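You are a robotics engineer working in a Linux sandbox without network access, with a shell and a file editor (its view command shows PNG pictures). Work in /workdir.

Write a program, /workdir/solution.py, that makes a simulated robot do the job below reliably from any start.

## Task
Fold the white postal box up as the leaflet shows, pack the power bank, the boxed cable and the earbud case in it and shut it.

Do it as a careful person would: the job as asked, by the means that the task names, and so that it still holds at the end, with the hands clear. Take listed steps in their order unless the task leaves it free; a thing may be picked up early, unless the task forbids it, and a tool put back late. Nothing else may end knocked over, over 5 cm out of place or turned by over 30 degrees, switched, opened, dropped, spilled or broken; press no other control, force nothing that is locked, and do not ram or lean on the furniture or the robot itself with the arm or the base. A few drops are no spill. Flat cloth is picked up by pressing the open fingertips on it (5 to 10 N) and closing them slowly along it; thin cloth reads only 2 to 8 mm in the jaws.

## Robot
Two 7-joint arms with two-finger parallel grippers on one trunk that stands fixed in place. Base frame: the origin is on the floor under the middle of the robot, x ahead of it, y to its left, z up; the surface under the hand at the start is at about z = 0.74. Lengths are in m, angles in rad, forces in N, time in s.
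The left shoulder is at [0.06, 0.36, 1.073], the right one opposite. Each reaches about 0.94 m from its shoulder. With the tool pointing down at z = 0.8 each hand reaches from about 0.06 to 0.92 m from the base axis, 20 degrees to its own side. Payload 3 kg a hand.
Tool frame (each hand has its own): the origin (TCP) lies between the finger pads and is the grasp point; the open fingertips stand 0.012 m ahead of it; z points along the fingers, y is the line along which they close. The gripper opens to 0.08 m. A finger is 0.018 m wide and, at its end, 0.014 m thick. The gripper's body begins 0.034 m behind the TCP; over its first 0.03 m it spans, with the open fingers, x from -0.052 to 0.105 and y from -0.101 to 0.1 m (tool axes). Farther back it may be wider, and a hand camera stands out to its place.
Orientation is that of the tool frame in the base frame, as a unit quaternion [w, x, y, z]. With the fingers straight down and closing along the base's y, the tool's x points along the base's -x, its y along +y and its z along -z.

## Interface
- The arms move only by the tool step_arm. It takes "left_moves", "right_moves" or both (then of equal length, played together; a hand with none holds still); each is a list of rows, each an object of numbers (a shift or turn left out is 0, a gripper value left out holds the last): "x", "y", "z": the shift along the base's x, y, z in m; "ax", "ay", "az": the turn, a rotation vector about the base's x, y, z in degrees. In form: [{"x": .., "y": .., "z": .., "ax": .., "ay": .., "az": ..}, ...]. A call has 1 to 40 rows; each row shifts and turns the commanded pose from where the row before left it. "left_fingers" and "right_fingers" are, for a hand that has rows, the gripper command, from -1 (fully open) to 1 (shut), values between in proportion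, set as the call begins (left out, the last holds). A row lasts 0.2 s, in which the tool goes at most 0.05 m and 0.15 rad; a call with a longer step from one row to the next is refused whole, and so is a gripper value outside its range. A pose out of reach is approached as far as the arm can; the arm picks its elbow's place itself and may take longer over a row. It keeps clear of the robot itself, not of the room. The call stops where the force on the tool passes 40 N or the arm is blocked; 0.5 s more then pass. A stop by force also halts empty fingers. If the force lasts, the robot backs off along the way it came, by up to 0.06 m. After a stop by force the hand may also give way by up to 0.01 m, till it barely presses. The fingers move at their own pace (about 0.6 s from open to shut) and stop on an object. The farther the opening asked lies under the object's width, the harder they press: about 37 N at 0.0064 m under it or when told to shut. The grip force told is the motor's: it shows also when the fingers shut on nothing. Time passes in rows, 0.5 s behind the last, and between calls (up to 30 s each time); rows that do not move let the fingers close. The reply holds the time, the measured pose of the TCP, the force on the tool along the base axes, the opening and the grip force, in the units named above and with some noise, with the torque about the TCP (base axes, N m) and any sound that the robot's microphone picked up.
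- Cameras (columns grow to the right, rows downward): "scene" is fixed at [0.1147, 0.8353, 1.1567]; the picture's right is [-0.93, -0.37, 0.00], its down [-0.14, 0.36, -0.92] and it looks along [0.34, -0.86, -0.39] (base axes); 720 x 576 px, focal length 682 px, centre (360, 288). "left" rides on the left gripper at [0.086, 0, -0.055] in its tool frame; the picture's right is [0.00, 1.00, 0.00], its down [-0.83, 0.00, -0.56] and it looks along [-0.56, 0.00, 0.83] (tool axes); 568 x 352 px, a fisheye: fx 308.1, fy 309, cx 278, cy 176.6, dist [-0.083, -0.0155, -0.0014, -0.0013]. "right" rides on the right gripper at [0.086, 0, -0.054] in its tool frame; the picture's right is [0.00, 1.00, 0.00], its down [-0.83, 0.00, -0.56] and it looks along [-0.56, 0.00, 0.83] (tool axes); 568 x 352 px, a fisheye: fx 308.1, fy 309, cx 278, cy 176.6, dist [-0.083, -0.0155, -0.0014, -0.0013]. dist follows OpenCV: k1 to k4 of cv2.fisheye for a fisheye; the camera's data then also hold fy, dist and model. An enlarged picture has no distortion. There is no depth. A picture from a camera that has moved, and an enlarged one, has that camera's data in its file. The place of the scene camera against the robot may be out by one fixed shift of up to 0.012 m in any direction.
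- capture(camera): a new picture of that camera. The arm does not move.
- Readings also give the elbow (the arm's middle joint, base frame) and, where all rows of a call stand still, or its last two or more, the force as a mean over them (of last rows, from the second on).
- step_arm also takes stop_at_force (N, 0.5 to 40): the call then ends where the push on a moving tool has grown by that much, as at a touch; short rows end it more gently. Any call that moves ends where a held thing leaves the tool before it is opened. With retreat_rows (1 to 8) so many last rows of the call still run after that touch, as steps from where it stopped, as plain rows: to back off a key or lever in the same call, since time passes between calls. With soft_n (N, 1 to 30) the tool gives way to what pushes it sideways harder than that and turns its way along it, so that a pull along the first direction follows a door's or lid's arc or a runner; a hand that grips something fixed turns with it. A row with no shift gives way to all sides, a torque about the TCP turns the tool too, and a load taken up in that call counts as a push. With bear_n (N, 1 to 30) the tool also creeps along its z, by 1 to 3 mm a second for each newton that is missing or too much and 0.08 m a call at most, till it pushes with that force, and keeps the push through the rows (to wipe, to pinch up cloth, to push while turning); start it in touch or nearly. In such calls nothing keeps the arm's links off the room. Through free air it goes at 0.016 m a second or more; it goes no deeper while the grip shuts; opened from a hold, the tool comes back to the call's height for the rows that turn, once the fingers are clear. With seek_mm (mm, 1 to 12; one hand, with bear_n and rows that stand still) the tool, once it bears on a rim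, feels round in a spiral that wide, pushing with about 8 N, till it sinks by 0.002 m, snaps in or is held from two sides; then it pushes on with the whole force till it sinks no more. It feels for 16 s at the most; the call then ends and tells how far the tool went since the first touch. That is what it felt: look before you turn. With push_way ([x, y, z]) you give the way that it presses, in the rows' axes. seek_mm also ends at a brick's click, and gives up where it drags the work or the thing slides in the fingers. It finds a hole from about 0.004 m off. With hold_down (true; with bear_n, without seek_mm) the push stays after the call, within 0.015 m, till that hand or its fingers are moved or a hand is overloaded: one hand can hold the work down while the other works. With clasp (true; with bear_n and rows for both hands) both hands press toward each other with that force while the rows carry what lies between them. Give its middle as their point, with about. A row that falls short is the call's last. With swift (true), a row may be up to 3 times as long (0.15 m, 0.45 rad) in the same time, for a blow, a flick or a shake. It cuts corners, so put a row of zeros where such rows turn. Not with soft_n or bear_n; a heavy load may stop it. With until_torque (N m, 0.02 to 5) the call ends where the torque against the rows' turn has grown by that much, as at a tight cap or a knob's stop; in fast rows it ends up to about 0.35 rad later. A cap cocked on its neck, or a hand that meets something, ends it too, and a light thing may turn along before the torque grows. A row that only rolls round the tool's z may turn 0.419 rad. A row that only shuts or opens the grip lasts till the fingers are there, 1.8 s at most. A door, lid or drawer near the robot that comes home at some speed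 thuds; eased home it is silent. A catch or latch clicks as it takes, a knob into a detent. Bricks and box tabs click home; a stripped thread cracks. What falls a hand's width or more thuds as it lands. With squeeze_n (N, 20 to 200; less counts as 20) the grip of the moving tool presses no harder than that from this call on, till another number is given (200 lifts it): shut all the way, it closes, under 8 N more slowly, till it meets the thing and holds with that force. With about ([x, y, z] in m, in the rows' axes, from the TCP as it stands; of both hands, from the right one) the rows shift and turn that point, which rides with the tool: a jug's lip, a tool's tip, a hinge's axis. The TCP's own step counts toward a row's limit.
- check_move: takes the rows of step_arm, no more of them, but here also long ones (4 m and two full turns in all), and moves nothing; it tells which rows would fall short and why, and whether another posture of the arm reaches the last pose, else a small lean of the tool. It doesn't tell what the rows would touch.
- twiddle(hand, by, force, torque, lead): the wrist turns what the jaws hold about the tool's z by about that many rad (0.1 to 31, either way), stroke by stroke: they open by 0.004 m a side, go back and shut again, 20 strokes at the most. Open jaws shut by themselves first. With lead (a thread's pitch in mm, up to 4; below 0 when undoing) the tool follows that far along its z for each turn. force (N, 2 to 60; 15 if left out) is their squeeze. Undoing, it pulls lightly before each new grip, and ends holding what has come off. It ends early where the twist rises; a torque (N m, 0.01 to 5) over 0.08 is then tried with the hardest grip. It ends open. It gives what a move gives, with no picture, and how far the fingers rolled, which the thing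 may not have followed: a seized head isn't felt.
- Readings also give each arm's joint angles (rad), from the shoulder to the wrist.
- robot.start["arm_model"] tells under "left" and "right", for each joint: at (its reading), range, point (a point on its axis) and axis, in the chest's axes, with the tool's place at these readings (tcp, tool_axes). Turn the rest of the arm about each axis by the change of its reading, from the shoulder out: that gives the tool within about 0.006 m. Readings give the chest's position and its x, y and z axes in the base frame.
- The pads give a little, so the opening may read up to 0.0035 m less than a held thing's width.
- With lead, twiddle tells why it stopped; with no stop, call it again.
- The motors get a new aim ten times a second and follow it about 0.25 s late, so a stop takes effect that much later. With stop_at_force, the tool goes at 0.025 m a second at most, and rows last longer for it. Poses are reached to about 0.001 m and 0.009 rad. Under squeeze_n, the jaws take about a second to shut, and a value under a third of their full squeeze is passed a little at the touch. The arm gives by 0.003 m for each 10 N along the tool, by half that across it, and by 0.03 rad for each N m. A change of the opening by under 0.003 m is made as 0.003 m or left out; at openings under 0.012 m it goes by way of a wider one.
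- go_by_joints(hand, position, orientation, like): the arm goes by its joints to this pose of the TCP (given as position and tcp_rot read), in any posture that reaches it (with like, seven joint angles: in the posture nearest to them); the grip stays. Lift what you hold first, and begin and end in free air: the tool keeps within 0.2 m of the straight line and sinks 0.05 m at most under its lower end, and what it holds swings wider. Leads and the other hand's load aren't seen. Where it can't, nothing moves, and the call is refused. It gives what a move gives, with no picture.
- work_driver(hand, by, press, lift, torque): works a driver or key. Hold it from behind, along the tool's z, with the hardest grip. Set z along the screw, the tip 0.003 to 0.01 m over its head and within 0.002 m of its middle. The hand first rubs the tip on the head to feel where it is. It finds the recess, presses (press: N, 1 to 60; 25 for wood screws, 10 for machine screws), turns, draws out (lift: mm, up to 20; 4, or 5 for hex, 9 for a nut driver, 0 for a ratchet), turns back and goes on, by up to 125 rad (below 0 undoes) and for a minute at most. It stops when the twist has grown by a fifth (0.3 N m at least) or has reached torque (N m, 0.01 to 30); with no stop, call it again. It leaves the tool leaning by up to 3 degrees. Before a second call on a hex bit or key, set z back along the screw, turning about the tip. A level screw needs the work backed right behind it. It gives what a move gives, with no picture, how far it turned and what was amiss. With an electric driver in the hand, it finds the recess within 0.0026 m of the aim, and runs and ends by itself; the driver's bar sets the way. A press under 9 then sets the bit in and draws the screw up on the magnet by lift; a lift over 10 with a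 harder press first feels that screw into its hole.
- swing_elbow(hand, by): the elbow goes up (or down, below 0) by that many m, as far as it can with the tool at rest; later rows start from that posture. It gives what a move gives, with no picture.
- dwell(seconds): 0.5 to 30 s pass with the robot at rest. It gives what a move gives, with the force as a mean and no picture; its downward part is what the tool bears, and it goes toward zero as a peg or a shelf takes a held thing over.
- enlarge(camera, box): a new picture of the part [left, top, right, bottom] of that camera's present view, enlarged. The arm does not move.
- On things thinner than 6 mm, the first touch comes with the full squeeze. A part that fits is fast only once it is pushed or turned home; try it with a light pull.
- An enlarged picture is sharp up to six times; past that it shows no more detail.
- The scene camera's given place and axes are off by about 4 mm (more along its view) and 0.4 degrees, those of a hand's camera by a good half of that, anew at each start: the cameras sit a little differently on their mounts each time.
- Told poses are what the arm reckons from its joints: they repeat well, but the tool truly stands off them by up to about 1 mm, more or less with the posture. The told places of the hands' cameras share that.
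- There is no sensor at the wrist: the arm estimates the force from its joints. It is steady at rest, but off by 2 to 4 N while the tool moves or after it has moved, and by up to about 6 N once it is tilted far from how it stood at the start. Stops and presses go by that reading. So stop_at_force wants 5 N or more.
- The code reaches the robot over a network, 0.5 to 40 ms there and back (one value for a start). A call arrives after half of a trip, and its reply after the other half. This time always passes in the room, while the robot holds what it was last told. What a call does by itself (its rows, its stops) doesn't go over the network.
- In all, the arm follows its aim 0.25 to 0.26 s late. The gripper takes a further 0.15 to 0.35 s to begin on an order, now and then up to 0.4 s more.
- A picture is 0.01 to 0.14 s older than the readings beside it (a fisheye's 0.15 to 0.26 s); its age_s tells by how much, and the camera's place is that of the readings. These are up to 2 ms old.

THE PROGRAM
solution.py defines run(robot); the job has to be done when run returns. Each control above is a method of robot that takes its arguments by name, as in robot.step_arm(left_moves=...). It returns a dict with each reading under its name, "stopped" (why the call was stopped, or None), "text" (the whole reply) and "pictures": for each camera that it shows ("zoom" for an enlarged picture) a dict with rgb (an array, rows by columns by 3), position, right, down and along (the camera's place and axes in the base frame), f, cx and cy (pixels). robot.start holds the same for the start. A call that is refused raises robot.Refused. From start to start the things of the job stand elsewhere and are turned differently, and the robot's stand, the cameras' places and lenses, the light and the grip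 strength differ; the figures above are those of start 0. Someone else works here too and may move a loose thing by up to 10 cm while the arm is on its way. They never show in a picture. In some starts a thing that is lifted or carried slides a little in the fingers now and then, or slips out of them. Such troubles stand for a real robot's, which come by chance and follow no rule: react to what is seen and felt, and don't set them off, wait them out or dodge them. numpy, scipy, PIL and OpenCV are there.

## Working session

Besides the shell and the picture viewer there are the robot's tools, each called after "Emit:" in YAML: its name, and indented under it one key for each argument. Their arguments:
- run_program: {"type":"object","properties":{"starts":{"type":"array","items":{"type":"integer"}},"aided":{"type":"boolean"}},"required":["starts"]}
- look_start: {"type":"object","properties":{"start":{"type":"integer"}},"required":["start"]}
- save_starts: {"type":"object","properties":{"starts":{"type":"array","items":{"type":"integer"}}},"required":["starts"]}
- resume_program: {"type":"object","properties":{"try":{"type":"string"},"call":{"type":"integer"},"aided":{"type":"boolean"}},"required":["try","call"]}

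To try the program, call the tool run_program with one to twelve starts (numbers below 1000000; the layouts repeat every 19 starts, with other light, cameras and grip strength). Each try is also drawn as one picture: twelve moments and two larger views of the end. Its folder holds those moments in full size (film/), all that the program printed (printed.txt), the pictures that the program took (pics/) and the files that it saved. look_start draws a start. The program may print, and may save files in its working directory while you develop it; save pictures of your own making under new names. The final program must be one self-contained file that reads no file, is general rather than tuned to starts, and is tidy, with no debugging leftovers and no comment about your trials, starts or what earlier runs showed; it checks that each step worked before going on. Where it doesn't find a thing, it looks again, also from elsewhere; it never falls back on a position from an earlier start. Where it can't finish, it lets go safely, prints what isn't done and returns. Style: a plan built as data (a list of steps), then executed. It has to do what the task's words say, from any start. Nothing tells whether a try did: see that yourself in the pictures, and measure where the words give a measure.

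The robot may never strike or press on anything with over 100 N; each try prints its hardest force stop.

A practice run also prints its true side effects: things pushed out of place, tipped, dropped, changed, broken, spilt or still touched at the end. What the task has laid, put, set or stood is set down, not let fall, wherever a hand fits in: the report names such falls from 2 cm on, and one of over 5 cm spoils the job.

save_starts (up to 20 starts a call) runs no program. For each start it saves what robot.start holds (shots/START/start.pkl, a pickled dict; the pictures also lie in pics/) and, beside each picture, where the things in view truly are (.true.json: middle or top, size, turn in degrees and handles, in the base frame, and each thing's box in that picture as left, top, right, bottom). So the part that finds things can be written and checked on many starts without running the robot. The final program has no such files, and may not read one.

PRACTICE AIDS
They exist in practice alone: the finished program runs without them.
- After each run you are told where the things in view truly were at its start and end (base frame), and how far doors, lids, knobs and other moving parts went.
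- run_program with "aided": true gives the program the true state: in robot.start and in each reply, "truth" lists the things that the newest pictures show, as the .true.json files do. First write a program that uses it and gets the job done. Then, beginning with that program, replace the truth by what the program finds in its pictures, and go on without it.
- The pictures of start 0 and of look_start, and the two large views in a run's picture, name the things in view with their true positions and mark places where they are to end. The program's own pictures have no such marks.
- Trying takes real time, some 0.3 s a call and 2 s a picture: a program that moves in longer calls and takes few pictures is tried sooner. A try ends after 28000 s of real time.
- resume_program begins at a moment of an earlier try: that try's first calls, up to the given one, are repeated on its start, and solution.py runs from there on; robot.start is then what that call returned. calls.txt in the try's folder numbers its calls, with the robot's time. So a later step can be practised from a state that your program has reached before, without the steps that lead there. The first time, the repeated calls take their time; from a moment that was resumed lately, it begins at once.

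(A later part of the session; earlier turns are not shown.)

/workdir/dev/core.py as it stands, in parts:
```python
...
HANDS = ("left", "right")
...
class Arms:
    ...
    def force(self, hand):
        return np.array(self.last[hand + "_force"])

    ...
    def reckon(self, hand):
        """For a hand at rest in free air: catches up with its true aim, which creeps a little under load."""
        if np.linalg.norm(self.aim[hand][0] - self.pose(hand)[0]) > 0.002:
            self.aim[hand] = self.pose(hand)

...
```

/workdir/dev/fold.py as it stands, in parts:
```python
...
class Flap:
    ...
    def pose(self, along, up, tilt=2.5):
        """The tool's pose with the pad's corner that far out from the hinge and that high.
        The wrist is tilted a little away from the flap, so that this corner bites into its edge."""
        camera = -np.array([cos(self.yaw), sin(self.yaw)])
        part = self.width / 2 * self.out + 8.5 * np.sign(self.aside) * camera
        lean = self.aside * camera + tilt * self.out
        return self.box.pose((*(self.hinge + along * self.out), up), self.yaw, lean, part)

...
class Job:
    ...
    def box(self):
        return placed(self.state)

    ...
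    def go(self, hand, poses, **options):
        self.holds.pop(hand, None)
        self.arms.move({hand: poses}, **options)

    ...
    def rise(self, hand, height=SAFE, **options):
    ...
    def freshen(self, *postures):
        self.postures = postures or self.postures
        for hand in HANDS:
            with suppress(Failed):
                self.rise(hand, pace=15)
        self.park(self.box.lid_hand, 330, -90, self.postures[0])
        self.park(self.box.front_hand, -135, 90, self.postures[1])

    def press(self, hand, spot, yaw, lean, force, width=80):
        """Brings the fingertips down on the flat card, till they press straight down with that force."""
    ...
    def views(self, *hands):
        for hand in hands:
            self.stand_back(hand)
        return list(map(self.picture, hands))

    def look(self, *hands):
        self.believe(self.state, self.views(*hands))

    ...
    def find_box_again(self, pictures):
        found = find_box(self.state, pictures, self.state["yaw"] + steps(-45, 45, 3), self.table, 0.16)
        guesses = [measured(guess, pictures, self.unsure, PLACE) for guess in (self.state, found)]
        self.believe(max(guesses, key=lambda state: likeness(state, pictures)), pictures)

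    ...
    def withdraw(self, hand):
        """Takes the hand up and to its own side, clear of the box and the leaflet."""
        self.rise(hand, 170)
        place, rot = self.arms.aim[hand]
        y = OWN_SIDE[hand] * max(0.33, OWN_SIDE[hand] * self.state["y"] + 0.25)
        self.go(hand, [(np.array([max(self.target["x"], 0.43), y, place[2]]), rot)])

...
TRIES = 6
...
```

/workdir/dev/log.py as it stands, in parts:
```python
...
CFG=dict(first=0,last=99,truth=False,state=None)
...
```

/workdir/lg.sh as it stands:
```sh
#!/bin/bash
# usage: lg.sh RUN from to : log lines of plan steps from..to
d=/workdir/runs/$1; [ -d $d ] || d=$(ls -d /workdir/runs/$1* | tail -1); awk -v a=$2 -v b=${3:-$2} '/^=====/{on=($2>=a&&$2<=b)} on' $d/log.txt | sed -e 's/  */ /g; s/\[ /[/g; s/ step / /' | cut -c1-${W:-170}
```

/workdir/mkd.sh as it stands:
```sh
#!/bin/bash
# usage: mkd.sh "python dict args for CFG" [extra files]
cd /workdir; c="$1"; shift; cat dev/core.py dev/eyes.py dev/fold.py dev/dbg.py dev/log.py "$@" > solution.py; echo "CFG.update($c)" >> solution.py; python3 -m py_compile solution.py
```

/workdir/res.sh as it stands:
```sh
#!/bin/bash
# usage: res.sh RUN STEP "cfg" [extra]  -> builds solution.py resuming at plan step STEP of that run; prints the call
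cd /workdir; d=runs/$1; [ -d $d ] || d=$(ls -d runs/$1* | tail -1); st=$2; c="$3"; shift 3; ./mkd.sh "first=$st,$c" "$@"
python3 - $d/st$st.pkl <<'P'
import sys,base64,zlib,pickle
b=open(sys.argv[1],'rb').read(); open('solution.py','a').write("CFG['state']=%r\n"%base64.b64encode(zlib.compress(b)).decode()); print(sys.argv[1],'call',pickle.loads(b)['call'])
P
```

```bash
cd /workdir && grep -n "push_flap(hand, flap, 45" dev/fold_v*.py dev/fold.py | cut -c1-120; grep -n "bear_n" dev/fold_v*.py | cut -c1-160; W=200 ./lg.sh 138_start47 19 | grep -E "LOOK|limit" | cut -c1-130; W=200 ./lg.sh 128_start12 18 | grep -B3 -E "limit| o60 .*e" | grep -E "o60|LOOK" | cut -c1-130|head -30
```

```text
dev/fold_v10.py:572:        self.push_flap(hand, flap, 45, 161, 15)
dev/fold_v11.py:567:        self.push_flap(hand, flap, 45, 161, 15)
dev/fold_v12.py:567:        self.push_flap(hand, flap, 45, 161, 15)
dev/fold_v2.py:163:        self.push_flap(hand, flap, 45, 161, 15)
dev/fold_v3.py:411:        self.push_flap(hand, flap, 45, 161, 15)
dev/fold_v4.py:497:        self.push_flap(hand, flap, 45, 161, 15)
dev/fold_v5.py:519:        self.push_flap(hand, flap, 45, 161, 15)
dev/fold_v6.py:520:        self.push_flap(hand, flap, 45, 161, 15)
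dev/fold_v7.py:538:        self.push_flap(hand, flap, 45, 161, 15)
dev/fold_v8.py:551:        self.push_flap(hand, flap, 45, 161, 15)
dev/fold_v9.py:551:        self.push_flap(hand, flap, 45, 161, 15)
dev/fold.py:573:        self.push_flap(hand, flap, 45, 161, 15)
dev/fold_v11.py:359:        self.arms.move(ways, bear_n=9)
dev/fold_v12.py:359:        self.arms.move(ways, bear_n=9)
 LOOK (384, 'right') [0.6 1. -0. ] fbear=86/92 | x 0.3710 y 0.0706 yaw -1.65
391 t705 *L [-0.1 164.1 4.4] F[0 -2 0] o60 d[-1.4 112.7 3. ] row 13 (left hand): the force on the tool passed its limit at 40 e47 
 PRINT the arm stopped: stopped in row 13 (left hand): the force on the tool passed its limit at 40 N (the readings are from after
 LOOK (407, 'right') [-0.3 0.3 0. ] fbear=86/92 | x 0.3709 y 0.0429 yaw -1.59
 LOOK (416, 'right') [0.2 0.9 0.1] fbear=86/92 | x 0.3715 y 0.0436 yaw -1.44
423 t749 *L [-0.9 177.7 4.6] F[1 -1 1] o60 d[0.2 126.1 3. ] row 10 (left hand): the force on the tool passed its limit at 40 e46 j
 PRINT the arm stopped: stopped in row 10 (left hand): the force on the tool passed its limit at 40 N (the readings are from after
 LOOK (439, 'right') [-0.5 0.3 -0.1] fbear=86/92 | x 0.3715 y 0.0251 yaw -1.56
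 LOOK (448, 'right') [0.1 0.8 0. ] fbear=86/92 | x 0.3723 y 0.0255 yaw -1.40
455 t790 *L [-1.1 196.1 4.8] F[0 -1 0] o60 d[0.6 145.9 4.3] row 5 (left hand): the force on the tool passed its limit at 40 e46 j0
 PRINT the arm stopped: stopped in row 5 (left hand): the force on the tool passed its limit at 40 N (the readings are from after 
 LOOK (471, 'right') [-1. 0.7 -0.1] fbear=86/92 | x 0.3714 y 0.0211 yaw -1.45
 LOOK (480, 'right') [0.1 0.3 0. ] fbear=86/92 | x 0.3725 y 0.0207 yaw -1.34
487 t832 *L [-1. 195.6 4.4] F[1 -1 2] o60 d[2.3 144.9 3.9] row 5 (left hand): the force on the tool passed its limit at 40 e46 j0.
 PRINT the arm stopped: stopped in row 5 (left hand): the force on the tool passed its limit at 40 N (the readings are from after 
 LOOK (503, 'right') [-0.9 0.7 -0.1] fbear=86/92 | x 0.3715 y 0.0153 yaw -1.39
 LOOK (512, 'right') [-0.2 1. 0. ] fbear=86/92 | x 0.3723 y 0.0158 yaw -1.20
519 t874 *L [-0.9 184.9 4.4] F[2 -1 1] o60 d[1.7 133.4 3.1] row 8 (left hand): the force on the tool passed its limit at 40 e45 j0
 PRINT the arm stopped: stopped in row 8 (left hand): the force on the tool passed its limit at 40 N (the readings are from after 
 LOOK (535, 'right') [-1.2 0.1 -0.1] fbear=86/92 | x 0.3715 y 0.0006 yaw -1.32
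 LOOK (544, 'right') [0.2 0.5 0.1] fbear=86/92 | x 0.3729 y 0.0009 yaw -1.07
550 t917 *L [-0.4 192.4 4.4] F[0 1 0] o60 d[3.1 142.6 3.8] row 6 (left hand): the force on the tool passed its limit at 40 e44 j0.
 PRINT the arm stopped: stopped in row 6 (left hand): the force on the tool passed its limit at 40 N (the readings are from after 
 LOOK (296, 'right') [-2. -0.9 -0.3] | x 0.3757 y 0.0497 yaw 0.86
299 t529 *L [-0.7 204.9 80.1] F[1 0 3] o60 e46 j0.6 e37 j0.6
300 t530 *L [0.5 203.9 14.2] F[0 1 1] o60 e46 j0.6 e37 j0.6
301 t532 *L [-0.2 204.7 4.2] F[-1 1 15] o60 e47 j0.6 e37 j0.6
302 t533 *L [-0.2 204.7 4.3] F[-1 1 13] o60 e47 j0.6 e37 j0.6
303 t534 *L [-0.6 197.5 4.7] F[1 1 0] o60 d[0.4 148. 3.1] row 5 (left hand): the force on the tool passed its limit at 40 e46 j0.6
 LOOK (328, 'right') [-1.7 -1.2 -0.2] | x 0.3762 y 0.0464 yaw 1.06
331 t571 *L [0.3 205. 80.9] F[0 0 2] o60 e46 j0.6 e37 j0.6
332 t572 *L [0.3 204.7 15.2] F[1 1 3] o60 e46 j0.6 e37 j0.6
333 t574 *L [0.2 205.3 4.5] F[-1 5 14] o60 e46 j0.6 e37 j0.6
334 t575 *L [0.2 205.4 4.5] F[2 1 10] o60 e46 j0.6 e37 j0.6
335 t583 *L [-3. 54. 4.7] F[0 7 10] o60 e39 j0.7 e37 j0.6
336 t588 *L [-4.8 -27.7 5. ] F[0 6 10] o60 e34 j0.8 e37 j0.6
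337 t589 *L [-5.4 -27.7 81.5] F[1 3 0] o60 d[-3. 2.6 1.4] e37 j0.9 e37 j0.6
 LOOK (352, 'right') [-1.5 -0.7 -0.2] | x 0.3783 y -0.1284 yaw -0.74
355 t606 *L [-0.4 205.3 79.1] F[2 2 3] o60 e38 j0.8 e37 j0.6
356 t607 *L [-0.2 205.4 12.9] F[0 2 4] o60 e36 j0.7 e37 j0.6
357 t608 *L [0.2 205.5 4.7] F[-1 7 19] o60 e36 j0.7 e37 j0.6
358 t609 *L [0.2 205.5 4.8] F[3 2 12] o60 e36 j0.7 e37 j0.6
359 t613 *L [-5.1 145. 5. ] F[0 7 12] o60 e32 j0.8 e37 j0.6
360 t614 *L [-6.2 144.4 79.8] F[0 2 0] o60 e34 j0.8 e37 j0.6
 LOOK (368, 'right') [-0.9 -0.2 -0.2] | x 0.3787 y -0.1759 yaw 0.00
371 t625 *L [0.4 205.1 80.4] F[2 2 1] o60 e34 j0.8 e37 j0.6
372 t626 *L [-0.7 204.5 13.8] F[2 1 4] o60 e32 j0.7 e37 j0.6
373 t627 *L [0.5 204.6 5. ] F[1 5 15] o60 e32 j0.7 e37 j0.6
374 t628 *L [0.5 204.6 5.1] F[3 1 11] o60 e32 j0.7 e37 j0.6
375 t630 *L [-2.7 192.2 5.3] F[3 6 12] o60 e31 j0.7 e37 j0.6
376 t631 *L [-3.5 191.8 81.3] F[0 2 2] o60 e33 j0.8 e37 j0.6
```

View /workdir/runs/138_start47/film.png

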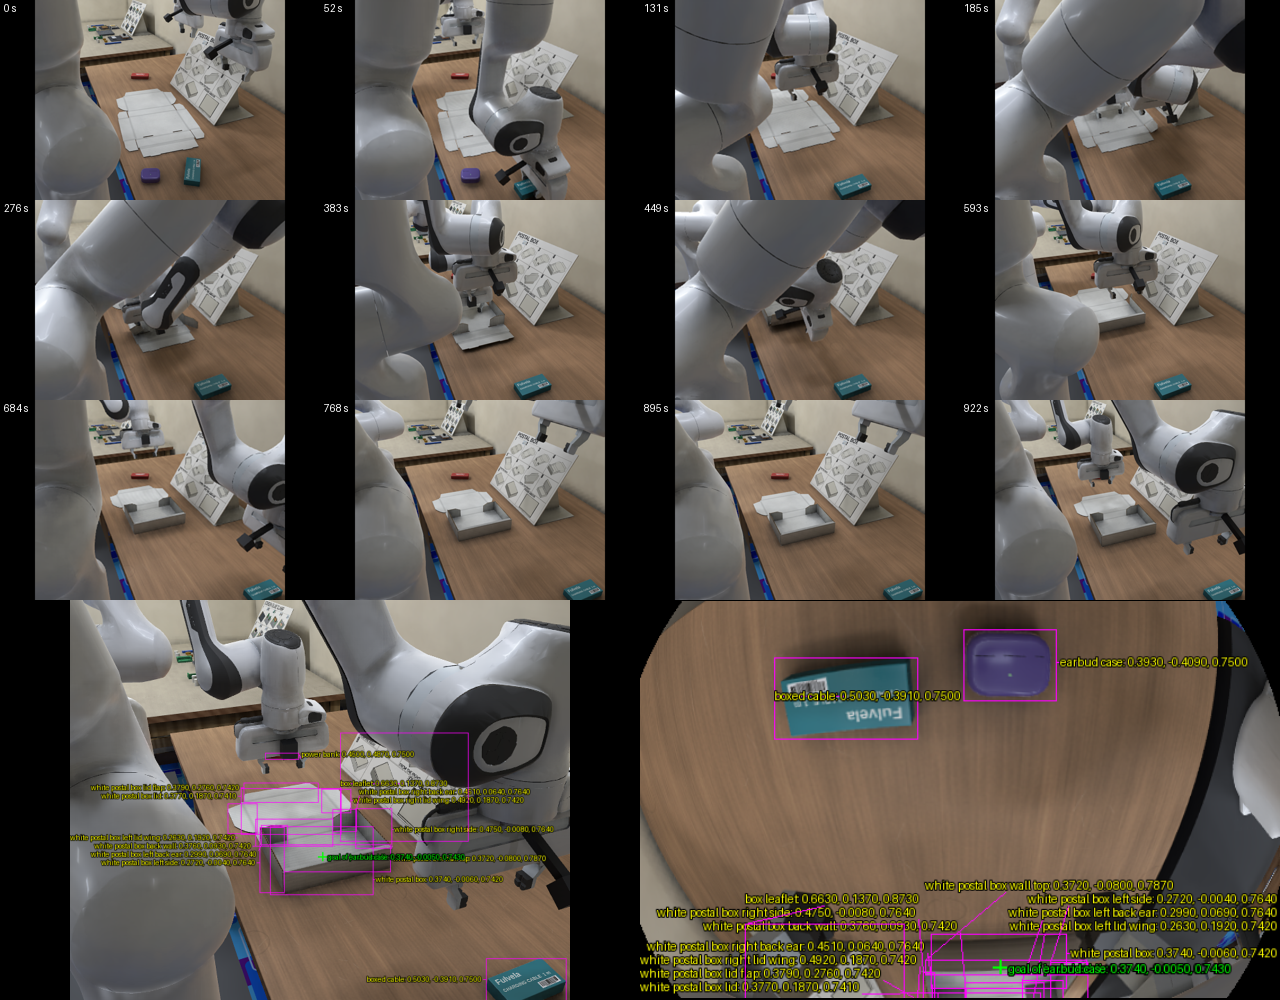

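```bash
cd /workdir && cat > dev/x13.py <<'P'

def square_up(self, tolerance):
    self.freshen()
    self.look(self.box.front_hand)
    self.withdraw(self.box.front_hand)
    hand=self.box.lid_hand
    for V in CFG['variants']:
        P={**dict(lean=-8,force=11,pace=4,n=3,seg=5,opt={},way=-1,width=60,spot=205),**V}; o=[]
        try:
            self.press(hand,(0,P['spot']),-90,(0,P['lean']),P['force'],P['width'])
            o.append(np.int32(np.round(self.arms.force(hand))))
            for k in range(P['n']):
                p,r=self.arms.aim[hand]
                self.go(hand,[(p+self.box.axes@[0,P['way']*P['seg']*P['pace']/1000,0],r)],pace=P['pace']+.001,**P['opt'])
                o.append('%s d%s'%(np.int32(np.round(self.arms.force(hand))),1000*(self.arms.pose(hand)[0]-self.arms.aim[hand][0])))
        except Failed as t: o.append(str(t)[17:45])
        y=self.state['y']
        self.rise(hand); self.arms.reckon(hand); self.freshen(); self.find_box_again(self.views(*HANDS)); self.withdraw(self.box.front_hand)
        _pr(V,*o,'moved %.0f'%(1000*(self.state['y']-y)))
Job.square_up=square_up; TRIES=1
P
./res.sh 138_start47 19 "last=19,variants=[dict(n=8,seg=2),dict(n=1,seg=15,way=1,lean=8),dict(n=1,seg=15),dict(n=1,seg=15,way=1,lean=8,opt=dict(bear_n=9)),dict(n=1,seg=15,lean=-16),dict(n=1,seg=15,way=1,lean=8,pace=4),dict(n=1,seg=30,pace=2,opt=dict(bear_n=9)),dict(n=1,seg=15,way=1,lean=8),dict(n=1,seg=15,lean=0,force=8)]" dev/x13.py
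```

```text
runs/138_start47/st19.pkl call 378
```

Emit:
resume_program:
  try: "138_start47"
  call: 378
  aided: true

```text
start 47: the program ran to its end; ended at 702 s after 11 calls; force stops 2, the hardest at 40 N; side effects: none; picture: runs/139_start47/film.png
truly, at the start (base frame, m): white postal box middle [0.372, 0.027, 0.741], turned -6.0 degrees; power bank middle [0.45, 0.487, 0.75], turned 154.0 degrees; white postal box inside top [0.372, 0.029, 0.743], turned -6.0 degrees; boxed cable middle [0.369, -0.253, 0.75], turned 57.0 degrees; earbud case middle [0.249, -0.221, 0.75], turned -21.0 degrees; box leaflet middle [0.663, 0.137, 0.873], turned -91.0 degrees; white postal box right front ear middle [0.484, -0.088, 0.741], turned to -0.0 degrees (shut 90.0, open 0.0); white postal box right lid wing middle [0.507, 0.209, 0.741], turned to 0.0 degrees (shut 90.0, open 0.0); white postal box right side middle [0.495, 0.013, 0.741], turned to 0.0 degrees (shut 90.0, open 0.0); white postal box right back ear middle [0.506, 0.111, 0.741], turned to 0.0 degrees (shut 90.0, open 0.0); white postal box inner wall middle [0.355, -0.122, 0.741], turned to 0.0 degrees (shut 90.0, open 0.0); white postal box wall top middle [0.358, -0.097, 0.741], turned to -0.0 degrees (shut 90.0, open 0.0); white postal box front wall middle [0.361, -0.071, 0.741], turned to -0.0 degrees (shut 90.0, open 0.0); white postal box lid middle [0.394, 0.219, 0.741], turned to 0.0 degrees (shut 90.0, open 0.0); white postal box lid flap middle [0.404, 0.308, 0.741], turned to 0.0 degrees (shut 90.0, open 0.0); white postal box back wall middle [0.383, 0.126, 0.741], turned to -0.0 degrees (shut 90.0, open 0.0)
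truly, at the end (base frame, m): white postal box middle [0.312, 0.108, 0.742], turned -16.0 degrees; power bank middle [0.45, 0.487, 0.75], turned 154.0 degrees; white postal box inside top [0.312, 0.11, 0.743], turned -16.0 degrees; boxed cable middle [0.503, -0.391, 0.75], turned 0.0 degrees; white postal box right back ear middle [0.434, 0.176, 0.764], turned to 4.0 degrees (shut 90.0, open 0.0); white postal box inner wall middle [0.274, -0.023, 0.779], turned to 31.5 degrees (shut 90.0, open 0.0); white postal box right side middle [0.409, 0.08, 0.764], turned to 92.0 degrees (shut 90.0, open 0.0); white postal box right lid wing middle [0.476, 0.265, 0.742], turned to 0.3 degrees (shut 90.0, open 0.0); white postal box right front ear middle [0.361, 0.018, 0.763], turned to 90.5 degrees (shut 90.0, open 0.0); white postal box wall top middle [0.278, -0.009, 0.759], turned to 4.3 degrees (shut 90.0, open 0.0); box leaflet middle [0.663, 0.137, 0.873], turned -91.0 degrees; white postal box back wall middle [0.339, 0.204, 0.742], turned to -0.0 degrees (shut 90.0, open 0.0); white postal box front wall middle [0.285, 0.014, 0.75], turned to 21.0 degrees (shut 90.0, open 0.0); white postal box lid middle [0.365, 0.294, 0.741], turned to 0.0 degrees (shut 90.0, open 0.0); white postal box left front ear middle [0.218, 0.059, 0.768], turned to 90.4 degrees (shut 90.0, open 0.0); white postal box lid flap middle [0.39, 0.38, 0.742], turned to 0.1 degrees (shut 90.0, open 0.0)
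truly, parts that move: white postal box right front ear turns from 90 (shut) to 0 (open) degrees: -0 at the start, -60.9 to 154.7 on the way, 90.5 at the end; white postal box right lid wing turns from 90 (shut) to 0 (open) degrees: 0 at the start, 0 to 0.3 on the way, 0.3 at the end; white postal box right side turns from 90 (shut) to 0 (open) degrees: 0 at the start, 0 to 155.1 on the way, 92 at the end; white postal box right back ear turns from 90 (shut) to 0 (open) degrees: 0 at the start, -60.8 to 4 on the way, 4 at the end; white postal box inner wall turns from 90 (shut) to 0 (open) degrees: 0 at the start, 0 to 61.8 on the way, 31.5 at the end; white postal box wall top turns from 90 (shut) to 0 (open) degrees: -0 at the start, -0 to 16.9 on the way, 4.3 at the end; white postal box front wall turns from 90 (shut) to 0 (open) degrees: -0 at the start, -0.1 to 91.5 on the way, 21 at the end; white postal box lid turns from 90 (shut) to 0 (open) degrees: 0 at the start, -0.3 to 1 on the way, 0 at the end
[19] MISFIT 384 [ 59.6 -35.2  14.4] fwall=90/21 wtop=82/4 iwall=97/32 fbear=86/4 nside=90/81
[19] the box doesn't lie as expected

[19] NOT DONE
```

```bash
cd /workdir && ./res.sh 138_start47 2 "last=2,variants=[dict(n=1,seg=6,way=1,lean=8),dict(n=8,seg=2),dict(n=1,seg=15,way=1,lean=8),dict(n=1,seg=15),dict(n=1,seg=15,way=1,lean=8,opt=dict(bear_n=9)),dict(n=1,seg=15,opt=dict(bear_n=9)),dict(n=1,seg=15,way=1,lean=8,pace=4),dict(n=1,seg=30,pace=2,opt=dict(bear_n=9)),dict(n=1,seg=15,way=1,lean=8),dict(n=1,seg=15,lean=-16)]" dev/x13.py
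```

```text
runs/138_start47/st2.pkl call 51
```

Emit:
resume_program:
  try: "138_start47"
  call: 51
  aided: true

```text
start 47: the program ran to its end; ended at 331 s after 171 calls; force stops 0; side effects: none; picture: runs/140_start47/film.png
truly, at the start (base frame, m): white postal box middle [0.372, 0.027, 0.741], turned -6.0 degrees; power bank middle [0.45, 0.487, 0.75], turned 154.0 degrees; white postal box inside top [0.372, 0.029, 0.743], turned -6.0 degrees; boxed cable middle [0.369, -0.253, 0.75], turned 57.0 degrees; earbud case middle [0.249, -0.221, 0.75], turned -21.0 degrees; box leaflet middle [0.663, 0.137, 0.873], turned -91.0 degrees; white postal box right front ear middle [0.484, -0.088, 0.741], turned to -0.0 degrees (shut 90.0, open 0.0); white postal box right lid wing middle [0.507, 0.209, 0.741], turned to 0.0 degrees (shut 90.0, open 0.0); white postal box right side middle [0.495, 0.013, 0.741], turned to 0.0 degrees (shut 90.0, open 0.0); white postal box right back ear middle [0.506, 0.111, 0.741], turned to 0.0 degrees (shut 90.0, open 0.0); white postal box inner wall middle [0.355, -0.122, 0.741], turned to 0.0 degrees (shut 90.0, open 0.0); white postal box wall top middle [0.358, -0.097, 0.741], turned to -0.0 degrees (shut 90.0, open 0.0); white postal box front wall middle [0.361, -0.071, 0.741], turned to -0.0 degrees (shut 90.0, open 0.0); white postal box lid middle [0.394, 0.219, 0.741], turned to 0.0 degrees (shut 90.0, open 0.0); white postal box lid flap middle [0.404, 0.308, 0.741], turned to 0.0 degrees (shut 90.0, open 0.0); white postal box back wall middle [0.383, 0.126, 0.741], turned to -0.0 degrees (shut 90.0, open 0.0)
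truly, at the end (base frame, m): white postal box middle [0.38, -0.01, 0.742], turned -5.0 degrees; power bank middle [0.45, 0.487, 0.75], turned 154.0 degrees; white postal box inside top [0.38, -0.008, 0.743], turned -5.0 degrees; boxed cable middle [0.391, -0.323, 0.75], turned 0.0 degrees; earbud case middle [0.393, -0.409, 0.75], turned -179.0 degrees; white postal box lid flap middle [0.405, 0.272, 0.742], turned to 0.0 degrees (shut 90.0, open 0.0); white postal box inner wall middle [0.367, -0.16, 0.742], turned to -0.0 degrees (shut 90.0, open 0.0); white postal box lid middle [0.397, 0.183, 0.741], turned to 0.0 degrees (shut 90.0, open 0.0); white postal box wall top middle [0.369, -0.134, 0.742], turned to -0.0 degrees (shut 90.0, open 0.0); white postal box right front ear middle [0.495, -0.122, 0.742], turned to 0.0 degrees (shut 90.0, open 0.0); white postal box left lid wing middle [0.283, 0.196, 0.742], turned to 0.1 degrees (shut 90.0, open 0.0); white postal box right lid wing middle [0.511, 0.176, 0.742], turned to 0.1 degrees (shut 90.0, open 0.0); white postal box front wall middle [0.372, -0.108, 0.742], turned to 0.0 degrees (shut 90.0, open 0.0); white postal box back wall middle [0.389, 0.089, 0.742], turned to -0.0 degrees (shut 90.0, open 0.0); white postal box left front ear middle [0.248, -0.1, 0.742], turned to 0.0 degrees (shut 90.0, open 0.0); box leaflet middle [0.663, 0.137, 0.873], turned -91.0 degrees
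truly, parts that move: white postal box right front ear turns from 90 (shut) to 0 (open) degrees: -0 at the start, -0 to -0 on the way, 0 at the end; white postal box right lid wing turns from 90 (shut) to 0 (open) degrees: 0 at the start, 0 to 0.1 on the way, 0.1 at the end; white postal box right side turns from 90 (shut) to 0 (open) degrees: 0 at the start, 0 to 0 on the way, 0 at the end; white postal box right back ear turns from 90 (shut) to 0 (open) degrees: 0 at the start, 0 to 0 on the way, 0 at the end; white postal box inner wall turns from 90 (shut) to 0 (open) degrees: 0 at the start, 0 to 0 on the way, -0 at the end; white postal box wall top turns from 90 (shut) to 0 (open) degrees: -0 at the start, -0 to -0 on the way, -0 at the end; white postal box front wall turns from 90 (shut) to 0 (open) degrees: -0 at the start, -0 to -0 on the way, 0 at the end; white postal box lid turns from 90 (shut) to 0 (open) degrees: 0 at the start, 0 to 0 on the way, 0 at the end
{'n': 1, 'seg': 6, 'way': 1, 'lean': 8} [ 2  1 11] [-1 -6  9] d[-1.  -2.1  3.7] moved 20
{'n': 8, 'seg': 2} [-1 -1 12] [ 1  5 15] d[0.4 1.1 3.6] [ 1  4 11] d[0.8 0.1 3.6] [ 2  4 12] d[0.6 0.4 3.4] [ 1  4 12] d[0.8 0.2 3.5] [ 0  4 11] d[0.9 0.7 3.3] [ 0  4 11] d[ 1.1 -0.2  3.4] [ 0  6 10] d[ 1.2 -0.   3.6] [ 0  5 12] d[ 0.9 -0.2  3.2] moved -57
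{'n': 1, 'seg': 15, 'way': 1, 'lean': 8} [0 1 8] [ 0 -6  9] d[-0.7 -2.2  3.9] moved 52
{'n': 1, 'seg': 15} [-1  2 13] [ 2  4 11] d[1.6 0.4 3.7] moved -54
{'n': 1, 'seg': 15, 'way': 1, 'lean': 8, 'opt': {'bear_n': 9}} [ 0  0 12] [ 1 -5 11] d[-0.5 -2.8  5. ] moved 54
{'n': 1, 'seg': 15, 'opt': {'bear_n': 9}} [ 3 -1 10] [2 2 8] d[ 0.1 -0.3  4.7] moved -52
{'n': 1, 'seg': 15, 'way': 1, 'lean': 8, 'pace': 4} [0 1 9] [ 1 -6  9] d[-0.5 -1.7  3.8] moved 52
{'n': 1, 'seg': 30, 'pace': 2, 'opt': {'bear_n': 9}} [ 0  0 12] [1 4 8] d[-0.  -0.2  4.2] moved -52
{'n': 1, 'seg': 15, 'way': 1, 'lean': 8} [ 2  2 10] [ 1 -5 11] d[-0.6 -2.3  5. ] moved 53
{'n': 1, 'seg': 15, 'lean': -16} [-1  3 14] [-1  6 16] d[ 0.9 -0.   5. ] moved -54

[2] END call 222 t=331
```

```bash
cd /workdir && grep -n -A18 "def drag" dev/fold_v10.py | cut -c1-170; for r in runs/1[0-3][0-9]_start*; do [ -f $r/log.txt ] && awk -v r=$r '/^=====/{on=($0~/square/)} on&&/\*/&&/passed its/{print r, prev; print r, $0} {prev=$0}' $r/log.txt; done | sed -e 's/  */ /g; s/\[ /[/g; s/ step / /; s/runs.//; s/the force on the tool passed its limit//' | cut -c1-190 | head -50
```

```text
345:    def drag(self):
346-        """Drags the box to its target with fingertips pressed on it. Once walls stand in the way one hand has to do.
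347-        The wrists go ahead of the fingertips, which would otherwise dig in."""
348-        grips, ways = {self.box.lid_hand: ((0, 205), -90)}, {}
349-        if self.height("floor") < 30:
350-            grips[self.box.front_hand] = (0, -50), 90
351-        else:
352-            self.withdraw(self.box.front_hand)
353-        for hand, (spot, yaw) in grips.items():
354-            lean = 0, 8 * np.sign(self.box.local(placed(self.target).world((*spot, 0)))[1] - spot[1])
355-            self.press(hand, spot, yaw, lean, 11, 60)
356-            way = [placed(self.on_the_way(share)).pose((*spot, 0), yaw, lean) for share in steps(0, 1, min(2 / self.astray(), 0.5))]
357-            ways[hand] = [(place + self.arms.aim[hand][0] - way[0][0], rot) for place, rot in way]
358-        self.arms.move(ways)
359-        self.arms.move({hand: [self.raised(self.arms.aim[hand], SAFE)] for hand in grips}, pace=20)
360-        self.state = self.on_the_way(1)
361-        self.freshen()
362-        self.find_box_again(self.views(*HANDS))
363-
102_start0 84 t136 L [0.8 205.4 3.9] F[-2 3 12] o60 *W [-0.1 -50.5 3.5] F[-2 -4 14] o60 j6 1.2 0.4
102_start0 85 t137 *L [2.7 215.4 4.6] F[0 0 0] o60 *W [7. -39.8 3.6] F[0 1 3] o60 stopped in row 4 (right hand):  at 40 N (the readings are from after the stop); the commanded pose is now th
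102_start0 121 t181 L [0.3 205.4 3.8] F[-1 1 14] o60 *W [-0. -50.5 3.7] F[-2 0 14] o60 j6 0.8 0.4
102_start0 122 t182 *L [0.9 217. 4.1] F[0 0 1] o60 *W [6.4 -39.6 3.8] F[-1 -1 3] o60 stopped in row 4 (right hand):  at 40 N (the readings are from after the stop); the commanded pose is now
102_start0 163 t232 L [-0.5 204.4 4.1] F[-1 0 11] o60 *W [0.2 -49.6 3.4] F[0 1 12] o60 j6 1.2 0.4
102_start0 164 t233 *L [3.1 216.8 4.3] F[1 -1 3] o60 *W [9.1 -37.9 4.1] F[-1 1 0] o60 stopped in row 5 (right hand):  at 40 N (the readings are from after the stop); the commanded pose is no
102_start14 64 t102 L [-0.3 204.6 3.6] F[-3 4 13] o60 *W [-0.4 -49.7 3.8] F[-1 -3 13] o59 j6 0.3 0.7
102_start14 65 t103 *L [3.8 202. 4.1] F[-2 0 1] o60 *W [-0.4 -52.8 4. ] F[1 -2 0] o60 stopped in row 4 (left hand):  at 40 N (the readings are from after the stop); the commanded pose is now
102_start14 99 t148 L [0.2 205.6 3.8] F[1 1 12] o60 *W [0.2 -50.9 3.7] F[-1 -2 12] o60 j6 0.2 0.7
102_start14 100 t149 *L [7.7 200.7 4. ] F[-1 0 4] o60 *W [-1.2 -55.1 4.1] F[1 -1 1] o60 stopped in row 5 (left hand):  at 40 N (the readings are from after the stop); the commanded pose is n
102_start14 135 t194 L [0.6 205.4 3.6] F[0 0 14] o60 *W [0. -50.3 3.6] F[0 -2 13] o59 j6 0.3 0.7
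102_start14 136 t196 *L [12.9 196.4 3.9] F[0 3 4] o60 *W [-2. -60. 3.9] F[-1 -2 2] o60 stopped in row 6 (left hand):  at 40 N (the readings are from after the stop); the commanded pose is no
102_start14 169 t239 L [0.1 205. 3.5] F[-1 1 14] o60 *W [-0.2 -50.1 3.8] F[-1 -3 11] o59 j6 0.3 0.7
102_start14 170 t240 *L [3.1 202.8 4. ] F[-2 2 0] o60 *W [-0.1 -51.8 4.2] F[1 -1 1] o60 stopped in row 4 (left hand):  at 40 N (the readings are from after the stop); the commanded pose is n
102_start14 204 t283 L [0.7 205.3 3.5] F[-1 1 13] o60 *W [0.3 -50.8 3.7] F[-1 -2 12] o59 j6 0.3 0.7
102_start14 205 t285 *L [6.3 202.1 3.8] F[0 1 3] o60 *W [0.4 -53.5 4.2] F[1 -1 0] o60 stopped in row 4 (left hand):  at 40 N (the readings are from after the stop); the commanded pose is now
102_start6 65 t96 *W [-0.3 -50.1 3.7] F[0 -3 13] o60 L [-0.2 205. 3.7] F[-2 -1 11] o60 j6 0.3 1.0
102_start6 66 t98 *W [22.7 -37.3 3.7] F[0 -2 0] o60 *L [-24.4 214. 4.1] F[0 -1 2] o60 stopped in row 10 (left hand):  at 40 N (the readings are from after the stop); the commanded pose is no
102_start6 123 t164 *W [-0.3 -50.4 3.5] F[0 -2 12] o60 L [-0.2 205.2 3.6] F[2 1 11] o60 j6 0.5 0.9
102_start6 124 t165 *W [12.1 -48.4 3.9] F[-1 0 -1] o60 *L [-7.6 207.3 3.9] F[0 0 1] o60 stopped in row 6 (left hand):  at 40 N (the readings are from after the stop); the commanded pose is n
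103_start14 66 t104 L [0.2 205.4 3.6] F[0 3 16] o60 *W [-0.6 -50.2 3.5] F[-1 -3 13] o60 j6 0.3 0.7
103_start14 67 t106 *L [-0.7 177. 3.8] F[0 -1 2] o60 *W [-0.8 -77.5 3.9] F[0 -3 3] o60 stopped in row 6 (left hand):  at 40 N (the readings are from after the stop); the commanded pose is no
103_start14 85 t129 L [1.2 206.2 3.7] F[-2 2 9] o60 *W [0.7 -50.1 3.7] F[-1 -3 10] o60 j6 0.2 0.7
103_start14 86 t130 *L [-0.4 189.3 3.7] F[0 1 1] o60 *W [0.5 -64.9 4. ] F[2 -3 2] o60 stopped in row 4 (left hand):  at 40 N (the readings are from after the stop); the commanded pose is now
111_start8 46 t71 L [-0.2 205.2 5. ] F[1 0 11] o60 *W [0.3 -50.1 4.7] F[2 -2 12] o60 e41 j0.5 e53 j0.4
111_start8 47 t74 *L [11.2 222.7 5.1] F[1 2 0] o60 d[-67.4 -91. 4.3] *W [11.5 -32.4 5. ] F[2 0 -1] o60 d[-54. -90.4 4.4] row 10 (right hand):  at 4 e42 j0.5 e52 j0.4
114_start5 66 t103 L [0.1 206.1 4.4] F[-2 3 13] o60 *W [0.4 -49.1 4.2] F[-1 -2 9] o60 e47 j0.6 e36 j0.5
114_start5 67 t104 *L [0.9 203.7 4.6] F[-1 1 0] o60 d[-53.6 107.1 4. ] *W [0.6 -50.3 4.8] F[0 0 -2] o60 d[-42.7 108. 4.2] row 4 (left hand):  at 40 e47 j0.6 e36 j0.5
122_start8 65 t109 L [0.5 205.5 4.8] F[2 3 11] o60 *W [-0.2 -50.4 4.7] F[0 -1 12] o60 e41 j0.6 e46 j0.6
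122_start8 66 t110 *L [2.6 208.7 4.9] F[0 1 -1] o60 d[-76.3 -104.6 4.3] *W [3.2 -46.2 5.2] F[0 1 0] o60 d[-61.5 -104.2 3.8] row 5 (right hand):  at 40 e41 j0.6 e46 j0.6
122_start8 100 t155 L [0.5 204.1 4.5] F[-1 2 12] o60 *W [0.1 -50.6 4.4] F[-1 -1 13] o60 e38 j0.5 e46 j0.6
122_start8 101 t156 *L [3.4 208.1 5.1] F[1 2 1] o60 d[-77. -110.1 4.3] *W [3.1 -46.2 4.9] F[2 1 0] o60 d[-63.5 -108.7 4.3] row 5 (right hand):  at 40 e39 j0.5 e45 j0.6
122_start8 135 t200 L [0. 204.9 4.7] F[1 3 12] o60 *W [0.4 -50.5 4.7] F[1 1 11] o60 e39 j0.5 e45 j0.6
122_start8 136 t204 *L [32.5 250.3 5.1] F[1 2 1] o60 d[-46.3 -66.3 4.5] *W [27. -3.3 4.9] F[1 2 0] o60 d[-38.4 -64.6 3.6] row 19 (right hand):  at 4 e42 j0.4 e44 j0.7
125_start8 64 t104 L [0.5 205.4 4.7] F[1 5 13] o60 *W [-0.7 -50. 4.4] F[-1 0 13] o60 e41 j0.6 e46 j0.6
125_start8 65 t106 *L [6.5 213.5 4.8] F[0 3 3] o60 d[-72.7 -99.6 4.2] *W [5.1 -40.3 4.8] F[0 1 -1] o60 d[-60.1 -98.9 4.2] row 6 (right hand):  at 40 e41 j0.6 e45 j0.6
125_start8 99 t151 L [0.6 204.6 4.6] F[1 3 12] o60 *W [0.1 -49.7 4.7] F[1 0 10] o60 e39 j0.5 e45 j0.6
125_start8 100 t153 *L [8.8 216.9 5.1] F[2 2 1] o60 d[-69.6 -97.7 4.5] *W [7.5 -37.8 4.8] F[1 -1 -1] o60 d[-56.9 -96.3 3.9] row 8 (right hand):  at 40 e39 j0.5 e45 j0.6
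128_start12 302 t533 *L [-0.2 204.7 4.3] F[-1 1 13] o60 e47 j0.6 e37 j0.6
128_start12 303 t534 *L [-0.6 197.5 4.7] F[1 1 0] o60 d[0.4 148. 3.1] row 5 (left hand):  at 40 e46 j0.6 e37 j0.6
138_start47 390 t702 *L [0. 204.5 4.3] F[1 -3 11] o60 e48 j0.6 e37 j0.6
138_start47 391 t705 *L [-0.1 164.1 4.4] F[0 -2 0] o60 d[-1.4 112.7 3. ] row 13 (left hand):  at 40 e47 j0.6 e37 j0.6
138_start47 422 t746 *L [-0. 205.1 4.3] F[3 0 12] o60 e47 j0.6 e37 j0.6
138_start47 423 t749 *L [-0.9 177.7 4.6] F[1 -1 1] o60 d[0.2 126.1 3. ] row 10 (left hand):  at 40 e46 j0.6 e37 j0.6
138_start47 454 t789 *L [-0.1 205.5 4.2] F[2 -2 10] o60 e46 j0.6 e37 j0.6
138_start47 455 t790 *L [-1.1 196.1 4.8] F[0 -1 0] o60 d[0.6 145.9 4.3] row 5 (left hand):  at 40 e46 j0.6 e37 j0.6
138_start47 486 t830 *L [-0.2 204.6 4.2] F[2 -1 9] o60 e46 j0.6 e37 j0.6
138_start47 487 t832 *L [-1. 195.6 4.4] F[1 -1 2] o60 d[2.3 144.9 3.9] row 5 (left hand):  at 40 e46 j0.6 e37 j0.6
138_start47 518 t872 *L [-0.6 205.1 4.3] F[-2 -2 11] o60 e46 j0.6 e37 j0.6
138_start47 519 t874 *L [-0.9 184.9 4.4] F[2 -1 1] o60 d[1.7 133.4 3.1] row 8 (left hand):  at 40 e45 j0.6 e37 j0.6
```

```bash
cd /workdir && W=150 ./lg.sh 138_start37 3 4 | grep -v -E "ITEM|AGREE|go_b" | sed -e 's/ e[0-9]* j[-0-9.]* e[0-9]* j[-0-9.]*$//' | awk '/\*W \[-?1[34][0-9.]* -?[0-9.]* [0-9.]*\]/ || /LOOK/ || /\*W \[-?1[12]/' | grep -v -E " (7[89]|8[01])\.[0-9]*\] F" | cut -c1-120 | head -90
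```

```text
 LOOK (100, 'left') [0.4 -1.9 0. ] | x 0.6073 y 0.0666 yaw -179.42
102 t153 *W [112. -115.1 85.3] F[-1 0 1] o80 L [-0. 28.6 5.6] F[-1 0 24] o80
103 t156 *W [113.1 -24.1 85.3] F[-1 0 1] o80 L [-0. 28.5 5.6] F[-2 1 25] o80
104 t157 *W [111.4 -24.3 13.1] F[-1 0 1] o80 L [-0. 28.5 5.6] F[-2 1 25] o80
105 t158 *W [111.7 -24.3 5.7] F[-1 0 4] o80 L [-0. 28.5 5.6] F[-1 0 25] o80
106 t159 *W [111.7 -24.4 5.8] F[0 0 3] o80 L [-0. 28.5 5.6] F[-2 1 25] o80
113 t170 *W [112.7 -24.4 32.1] F[-1 1 1] o80 L [-3. 27.7 5.5] F[-9 3 26] o80
115 t172 *W [113.3 -115.4 82.1] F[0 1 2] o80 L [-2.8 27.7 5.5] F[-8 5 25] o80
 LOOK (117, 'left') [-0.6 -1.5 0. ] fside=31/27 | x 0.6035 y 0.0670 yaw -178.56
 LOOK (126, 'left') [0.2 -1.5 0. ] | x 0.6043 y 0.0669 yaw -178.56
128 t184 *W [-112.8 -117.2 84.2] F[0 0 1] o80 d[-0. -1.7 -0.7] L [-1.5 27.6 5.7] F[-3 5 24] o80
129 t185 *W [-112.5 -25.3 85.1] F[0 1 2] o80 L [-1.5 27.6 5.7] F[-4 4 26] o80
130 t187 *W [-111.7 -23.9 13.5] F[0 0 0] o80 L [-1.5 27.5 5.7] F[-2 1 25] o80
131 t189 *W [-110.5 -23.8 5.9] F[1 0 6] o80 L [-1.5 27.5 5.7] F[-1 1 24] o80
132 t189 *W [-111. -23.9 5.8] F[0 1 1] o80 L [-1.5 27.5 5.7] F[-2 1 25] o80
136 t198 *W [-112.2 -23.2 33. ] F[0 1 0] o80 L [0.3 28.3 5.5] F[1 0 23] o80
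 LOOK (140, 'left') [-0.3 -2.8 0.1] nside=-2/0 | x 0.6062 y 0.0674 yaw -179.13
 LOOK (148, 'left') [-0.2 -1.5 -0. ] | x 0.6049 y 0.0659 yaw -179.05
150 t211 *W [-112.7 -115.6 85.1] F[1 0 1] o80 L [1.3 26.3 5.7] F[-1 0 23] o79
151 t212 *W [-112.5 -23.2 85.2] F[-1 0 1] o80 L [1.3 26.3 5.7] F[-2 1 24] o79
152 t214 *W [-111.7 -23.9 13. ] F[0 1 2] o80 L [1.3 26.4 5.7] F[-2 0 24] o79
153 t215 *W [-111.6 -23.2 5.6] F[-2 0 8] o80 L [1.3 26.4 5.7] F[-2 1 24] o79
154 t216 *W [-111.5 -23.2 5.7] F[-2 1 5] o80 L [1.4 26.4 5.7] F[-2 0 24] o79
159 t226 *W [-113.1 -22.7 32.2] F[1 2 1] o80 L [4.2 27.9 5.7] F[3 3 22] o79
 LOOK (163, 'left') [-0.3 -1. -0.1] nside=-1/0 | x 0.6083 y 0.0636 yaw -179.89
 LOOK (172, 'left') [-0. -1.8 0. ] | x 0.6074 y 0.0642 yaw -179.66
174 t239 *W [-114. -113.7 85.4] F[-1 0 0] o80 d[-1.3 1.8 0.5] L [0.5 28.1 5.6] F[-3 3 25] o80
175 t240 *W [-113.3 -22.4 84.9] F[1 1 0] o80 d[-0.5 1.7 -0. ] L [0.5 28.1 5.6] F[-3 2 24] o80
176 t242 *W [-111.8 -22.6 12.7] F[0 1 2] o80 d[-0. 1.6 -0.2] L [0.5 28.1 5.6] F[-3 2 25] o80
177 t243 *W [-111.5 -23. 5.3] F[-1 -1 9] o80 L [0.5 28.1 5.6] F[-3 2 24] o80
178 t244 *W [-111.5 -23. 5.5] F[-1 -1 5] o80 L [0.5 28.1 5.6] F[-3 2 24] o80
183 t253 *W [-113.6 -21.9 32.1] F[0 0 0] o80 d[-0.8 2.2 -0.1] L [3.5 29.8 5.5] F[5 2 23] o79
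 LOOK (187, 'left') [0.2 -1.1 0. ] nside=0/0 | x 0.6110 y 0.0618 yaw -180.55
 LOOK (204, 'right') [-0.3 -1. -0.1] | x 0.6082 y 0.0614 yaw -180.45
 LOOK (211, 'right') [0.2 -1.3 -0.1] | x 0.6087 y 0.0617 yaw -180.48
 LOOK (218, 'left') [0.3 -1.8 0.1] | x 0.6091 y 0.0621 yaw -180.31
220 t299 *W [-113.2 -115.1 84.6] F[1 0 0] o80 L [0.2 28.6 5.5] F[1 2 25] o80
221 t301 *W [-113.4 -24.5 85.2] F[0 0 2] o80 L [0.2 28.6 5.5] F[1 2 24] o80
222 t302 *W [-113. -24.1 13.5] F[0 1 0] o80 L [0.2 28.6 5.5] F[0 3 26] o80
223 t304 *W [-111.4 -23.7 5.8] F[1 0 6] o80 L [0.2 28.6 5.5] F[1 2 24] o80
224 t304 *W [-111.4 -23.7 5.9] F[0 1 4] o80 L [0.2 28.6 5.5] F[1 2 24] o80
240 t328 *W [-140.7 -236.2 390.1] F[1 0 -1] o80 *L [-137.3 363.2 389.8] F[-1 3 0] o80
 LOOK (245, 'right') [-0.3 -0.8 -0.1] nside=-1/? | x 0.6105 y 0.0606 yaw -181.06
 LOOK (252, 'right') [0.5 -1.4 0. ] | x 0.6113 y 0.0611 yaw -180.97
 LOOK (260, 'left') [-0.2 -1.4 -0. ] | x 0.6107 y 0.0616 yaw -180.92
262 t356 *W [-113.5 -115.7 85.3] F[0 0 1] o80 L [0.7 27.7 5.7] F[-2 3 25] o79
263 t358 *W [-112.8 -24.1 85.6] F[-1 0 0] o80 L [0.7 27.7 5.7] F[-2 2 24] o79
264 t359 *W [-112.6 -23.9 13.6] F[-1 0 1] o80 L [0.7 27.7 5.7] F[-2 2 25] o79
265 t360 *W [-112.2 -24.3 5.8] F[-1 -2 7] o80 L [0.7 27.7 5.7] F[-2 2 24] o79
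266 t361 *W [-111.8 -24. 6.1] F[-1 -1 3] o80 L [0.7 27.7 5.7] F[-2 2 24] o79
272 t371 *W [-113.3 -25. 32.5] F[1 0 1] o80 L [2.6 28.4 5.4] F[2 2 24] o79
273 t372 *W [-114. -25.7 81. ] F[0 0 -1] o80 d[-1.2 -1.6 0.1] L [2.5 28.4 5.4] F[2 2 23] o79
 LOOK (276, 'left') [-0.1 -1. -0. ] nside=-0/0 | x 0.6134 y 0.0603 yaw -181.71
 LOOK (285, 'left') [0.1 -1.7 0.1] | x 0.6122 y 0.0609 yaw -181.50
287 t384 *W [-113.1 -116.2 85.7] F[1 -1 2] o80 L [1.4 28.3 5.4] F[-1 5 26] o80
288 t386 *W [-113.3 -25. 85.3] F[0 1 0] o80 L [1.4 28.3 5.4] F[-1 4 25] o80
289 t387 *W [-112.7 -25.3 13.4] F[1 1 0] o80 d[-0.9 -1.3 0.5] L [1.4 28.3 5.4] F[-2 4 26] o80
290 t389 *W [-112.3 -24.8 5.9] F[-2 0 6] o80 L [1.4 28.3 5.4] F[-1 4 25] o80
291 t389 *W [-112.1 -25.1 6.1] F[-1 1 3] o80 d[-1.3 -1. 1.1] L [1.4 28.3 5.4] F[-1 4 25] o80
296 t399 *W [-113.8 -26.1 33. ] F[0 1 0] o80 d[-1.1 -2.1 0.8] L [3.5 29.4 5.5] F[3 5 23] o80
 LOOK (300, 'left') [-0.6 -1.3 -0.2] nside=-1/0 | x 0.6138 y 0.0599 yaw -182.19
 LOOK (309, 'left') [-0.3 -1.8 0.1] | x 0.6130 y 0.0603 yaw -182.02
311 t412 *W [-113. -115.4 84.8] F[0 1 1] o80 L [1.2 28.3 5.5] F[0 1 23] o79
312 t414 *W [-113.1 -24.1 85.3] F[0 1 0] o80 L [1.1 28.2 5.5] F[-2 3 24] o79
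313 t415 *W [-112.9 -24.3 13. ] F[1 1 2] o80 L [1.2 28.3 5.5] F[0 0 24] o79
314 t416 *W [-112. -24.5 5.4] F[1 1 7] o80 L [1.2 28.3 5.5] F[0 1 23] o79
315 t417 *W [-112. -24.5 5.5] F[1 1 5] o80 L [1.2 28.3 5.5] F[0 1 24] o79
320 t427 *W [-114. -24.8 32.7] F[1 0 -1] o80 d[-1.3 -0.7 0.5] L [4. 30.3 5.6] F[4 2 24] o79
 LOOK (324, 'left') [-0.4 -0.5 -0. ] nside=1/0 | x 0.6163 y 0.0570 yaw -183.06
333 t441 *W [-13.6 -138.2 169.3] F[0 -1 1] o80
335 t443 *W [-13.5 -136.7 350.1] F[0 0 -1] o80 *L [11.3 326.4 349.6] F[0 3 0] o80
 LOOK (341, 'right') [-0.5 -1.1 0. ] | x 0.6141 y 0.0570 yaw -182.92
 LOOK (350, 'right') [0.1 -1.5 -0. ] | x 0.6147 y 0.0574 yaw -182.93
 LOOK (358, 'left') [0.2 -1.5 0. ] | x 0.6149 y 0.0576 yaw -182.75
360 t476 *W [-112.9 -115.4 85.4] F[2 1 2] o80 L [-0. 28.4 5.5] F[-2 2 25] o80
361 t478 *W [-113.2 -24.2 85.4] F[0 0 1] o80 L [-0. 28.4 5.5] F[-1 1 24] o80
362 t479 *W [-112.5 -24.2 13.1] F[-1 0 0] o80 L [-0. 28.4 5.5] F[-1 1 24] o80
363 t480 *W [-111.2 -24.1 5.7] F[0 1 8] o80 L [-0. 28.4 5.5] F[-1 1 24] o80
364 t481 *W [-111.2 -24.2 5.9] F[0 1 4] o80 L [-0. 28.4 5.5] F[-1 1 24] o80
369 t491 *W [-113.3 -24.4 33.1] F[1 1 1] o80 L [2.5 29.7 5.8] F[3 1 25] o80
371 t493 *W [-114. -114.9 81. ] F[0 2 0] o80 L [2.5 29.7 5.8] F[3 2 25] o80
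 LOOK (373, 'left') [-0.3 -1.6 -0. ] nside=-1/0 | x 0.6171 y 0.0561 yaw -183.54
 LOOK (382, 'left') [-0. -1.8 0.1] | x 0.6164 y 0.0561 yaw -183.40
384 t504 *W [-113.1 -114.9 85.5] F[0 1 -1] o80 L [1.1 28.4 5.6] F[-3 3 25] o80
385 t506 *W [-113.3 -24. 85.1] F[1 -1 -1] o80 L [1.1 28.4 5.6] F[-3 2 24] o80
386 t507 *W [-112.3 -24.2 13.4] F[0 1 0] o80 L [1.1 28.4 5.6] F[-3 1 24] o80
387 t508 *W [-111.9 -23.8 5.6] F[-1 -1 7] o80 L [1.1 28.4 5.6] F[-2 1 24] o80
388 t509 *W [-111.8 -23.8 5.8] F[-1 -1 4] o80 L [1.1 28.4 5.6] F[-2 2 24] o80
393 t519 *W [-113.6 -23.6 32.1] F[0 0 0] o80 L [3.7 29.5 5.7] F[4 1 22] o80
 LOOK (397, 'left') [-0.7 -1.2 -0.1] nside=0/0 | x 0.6193 y 0.0547 yaw -184.41
```

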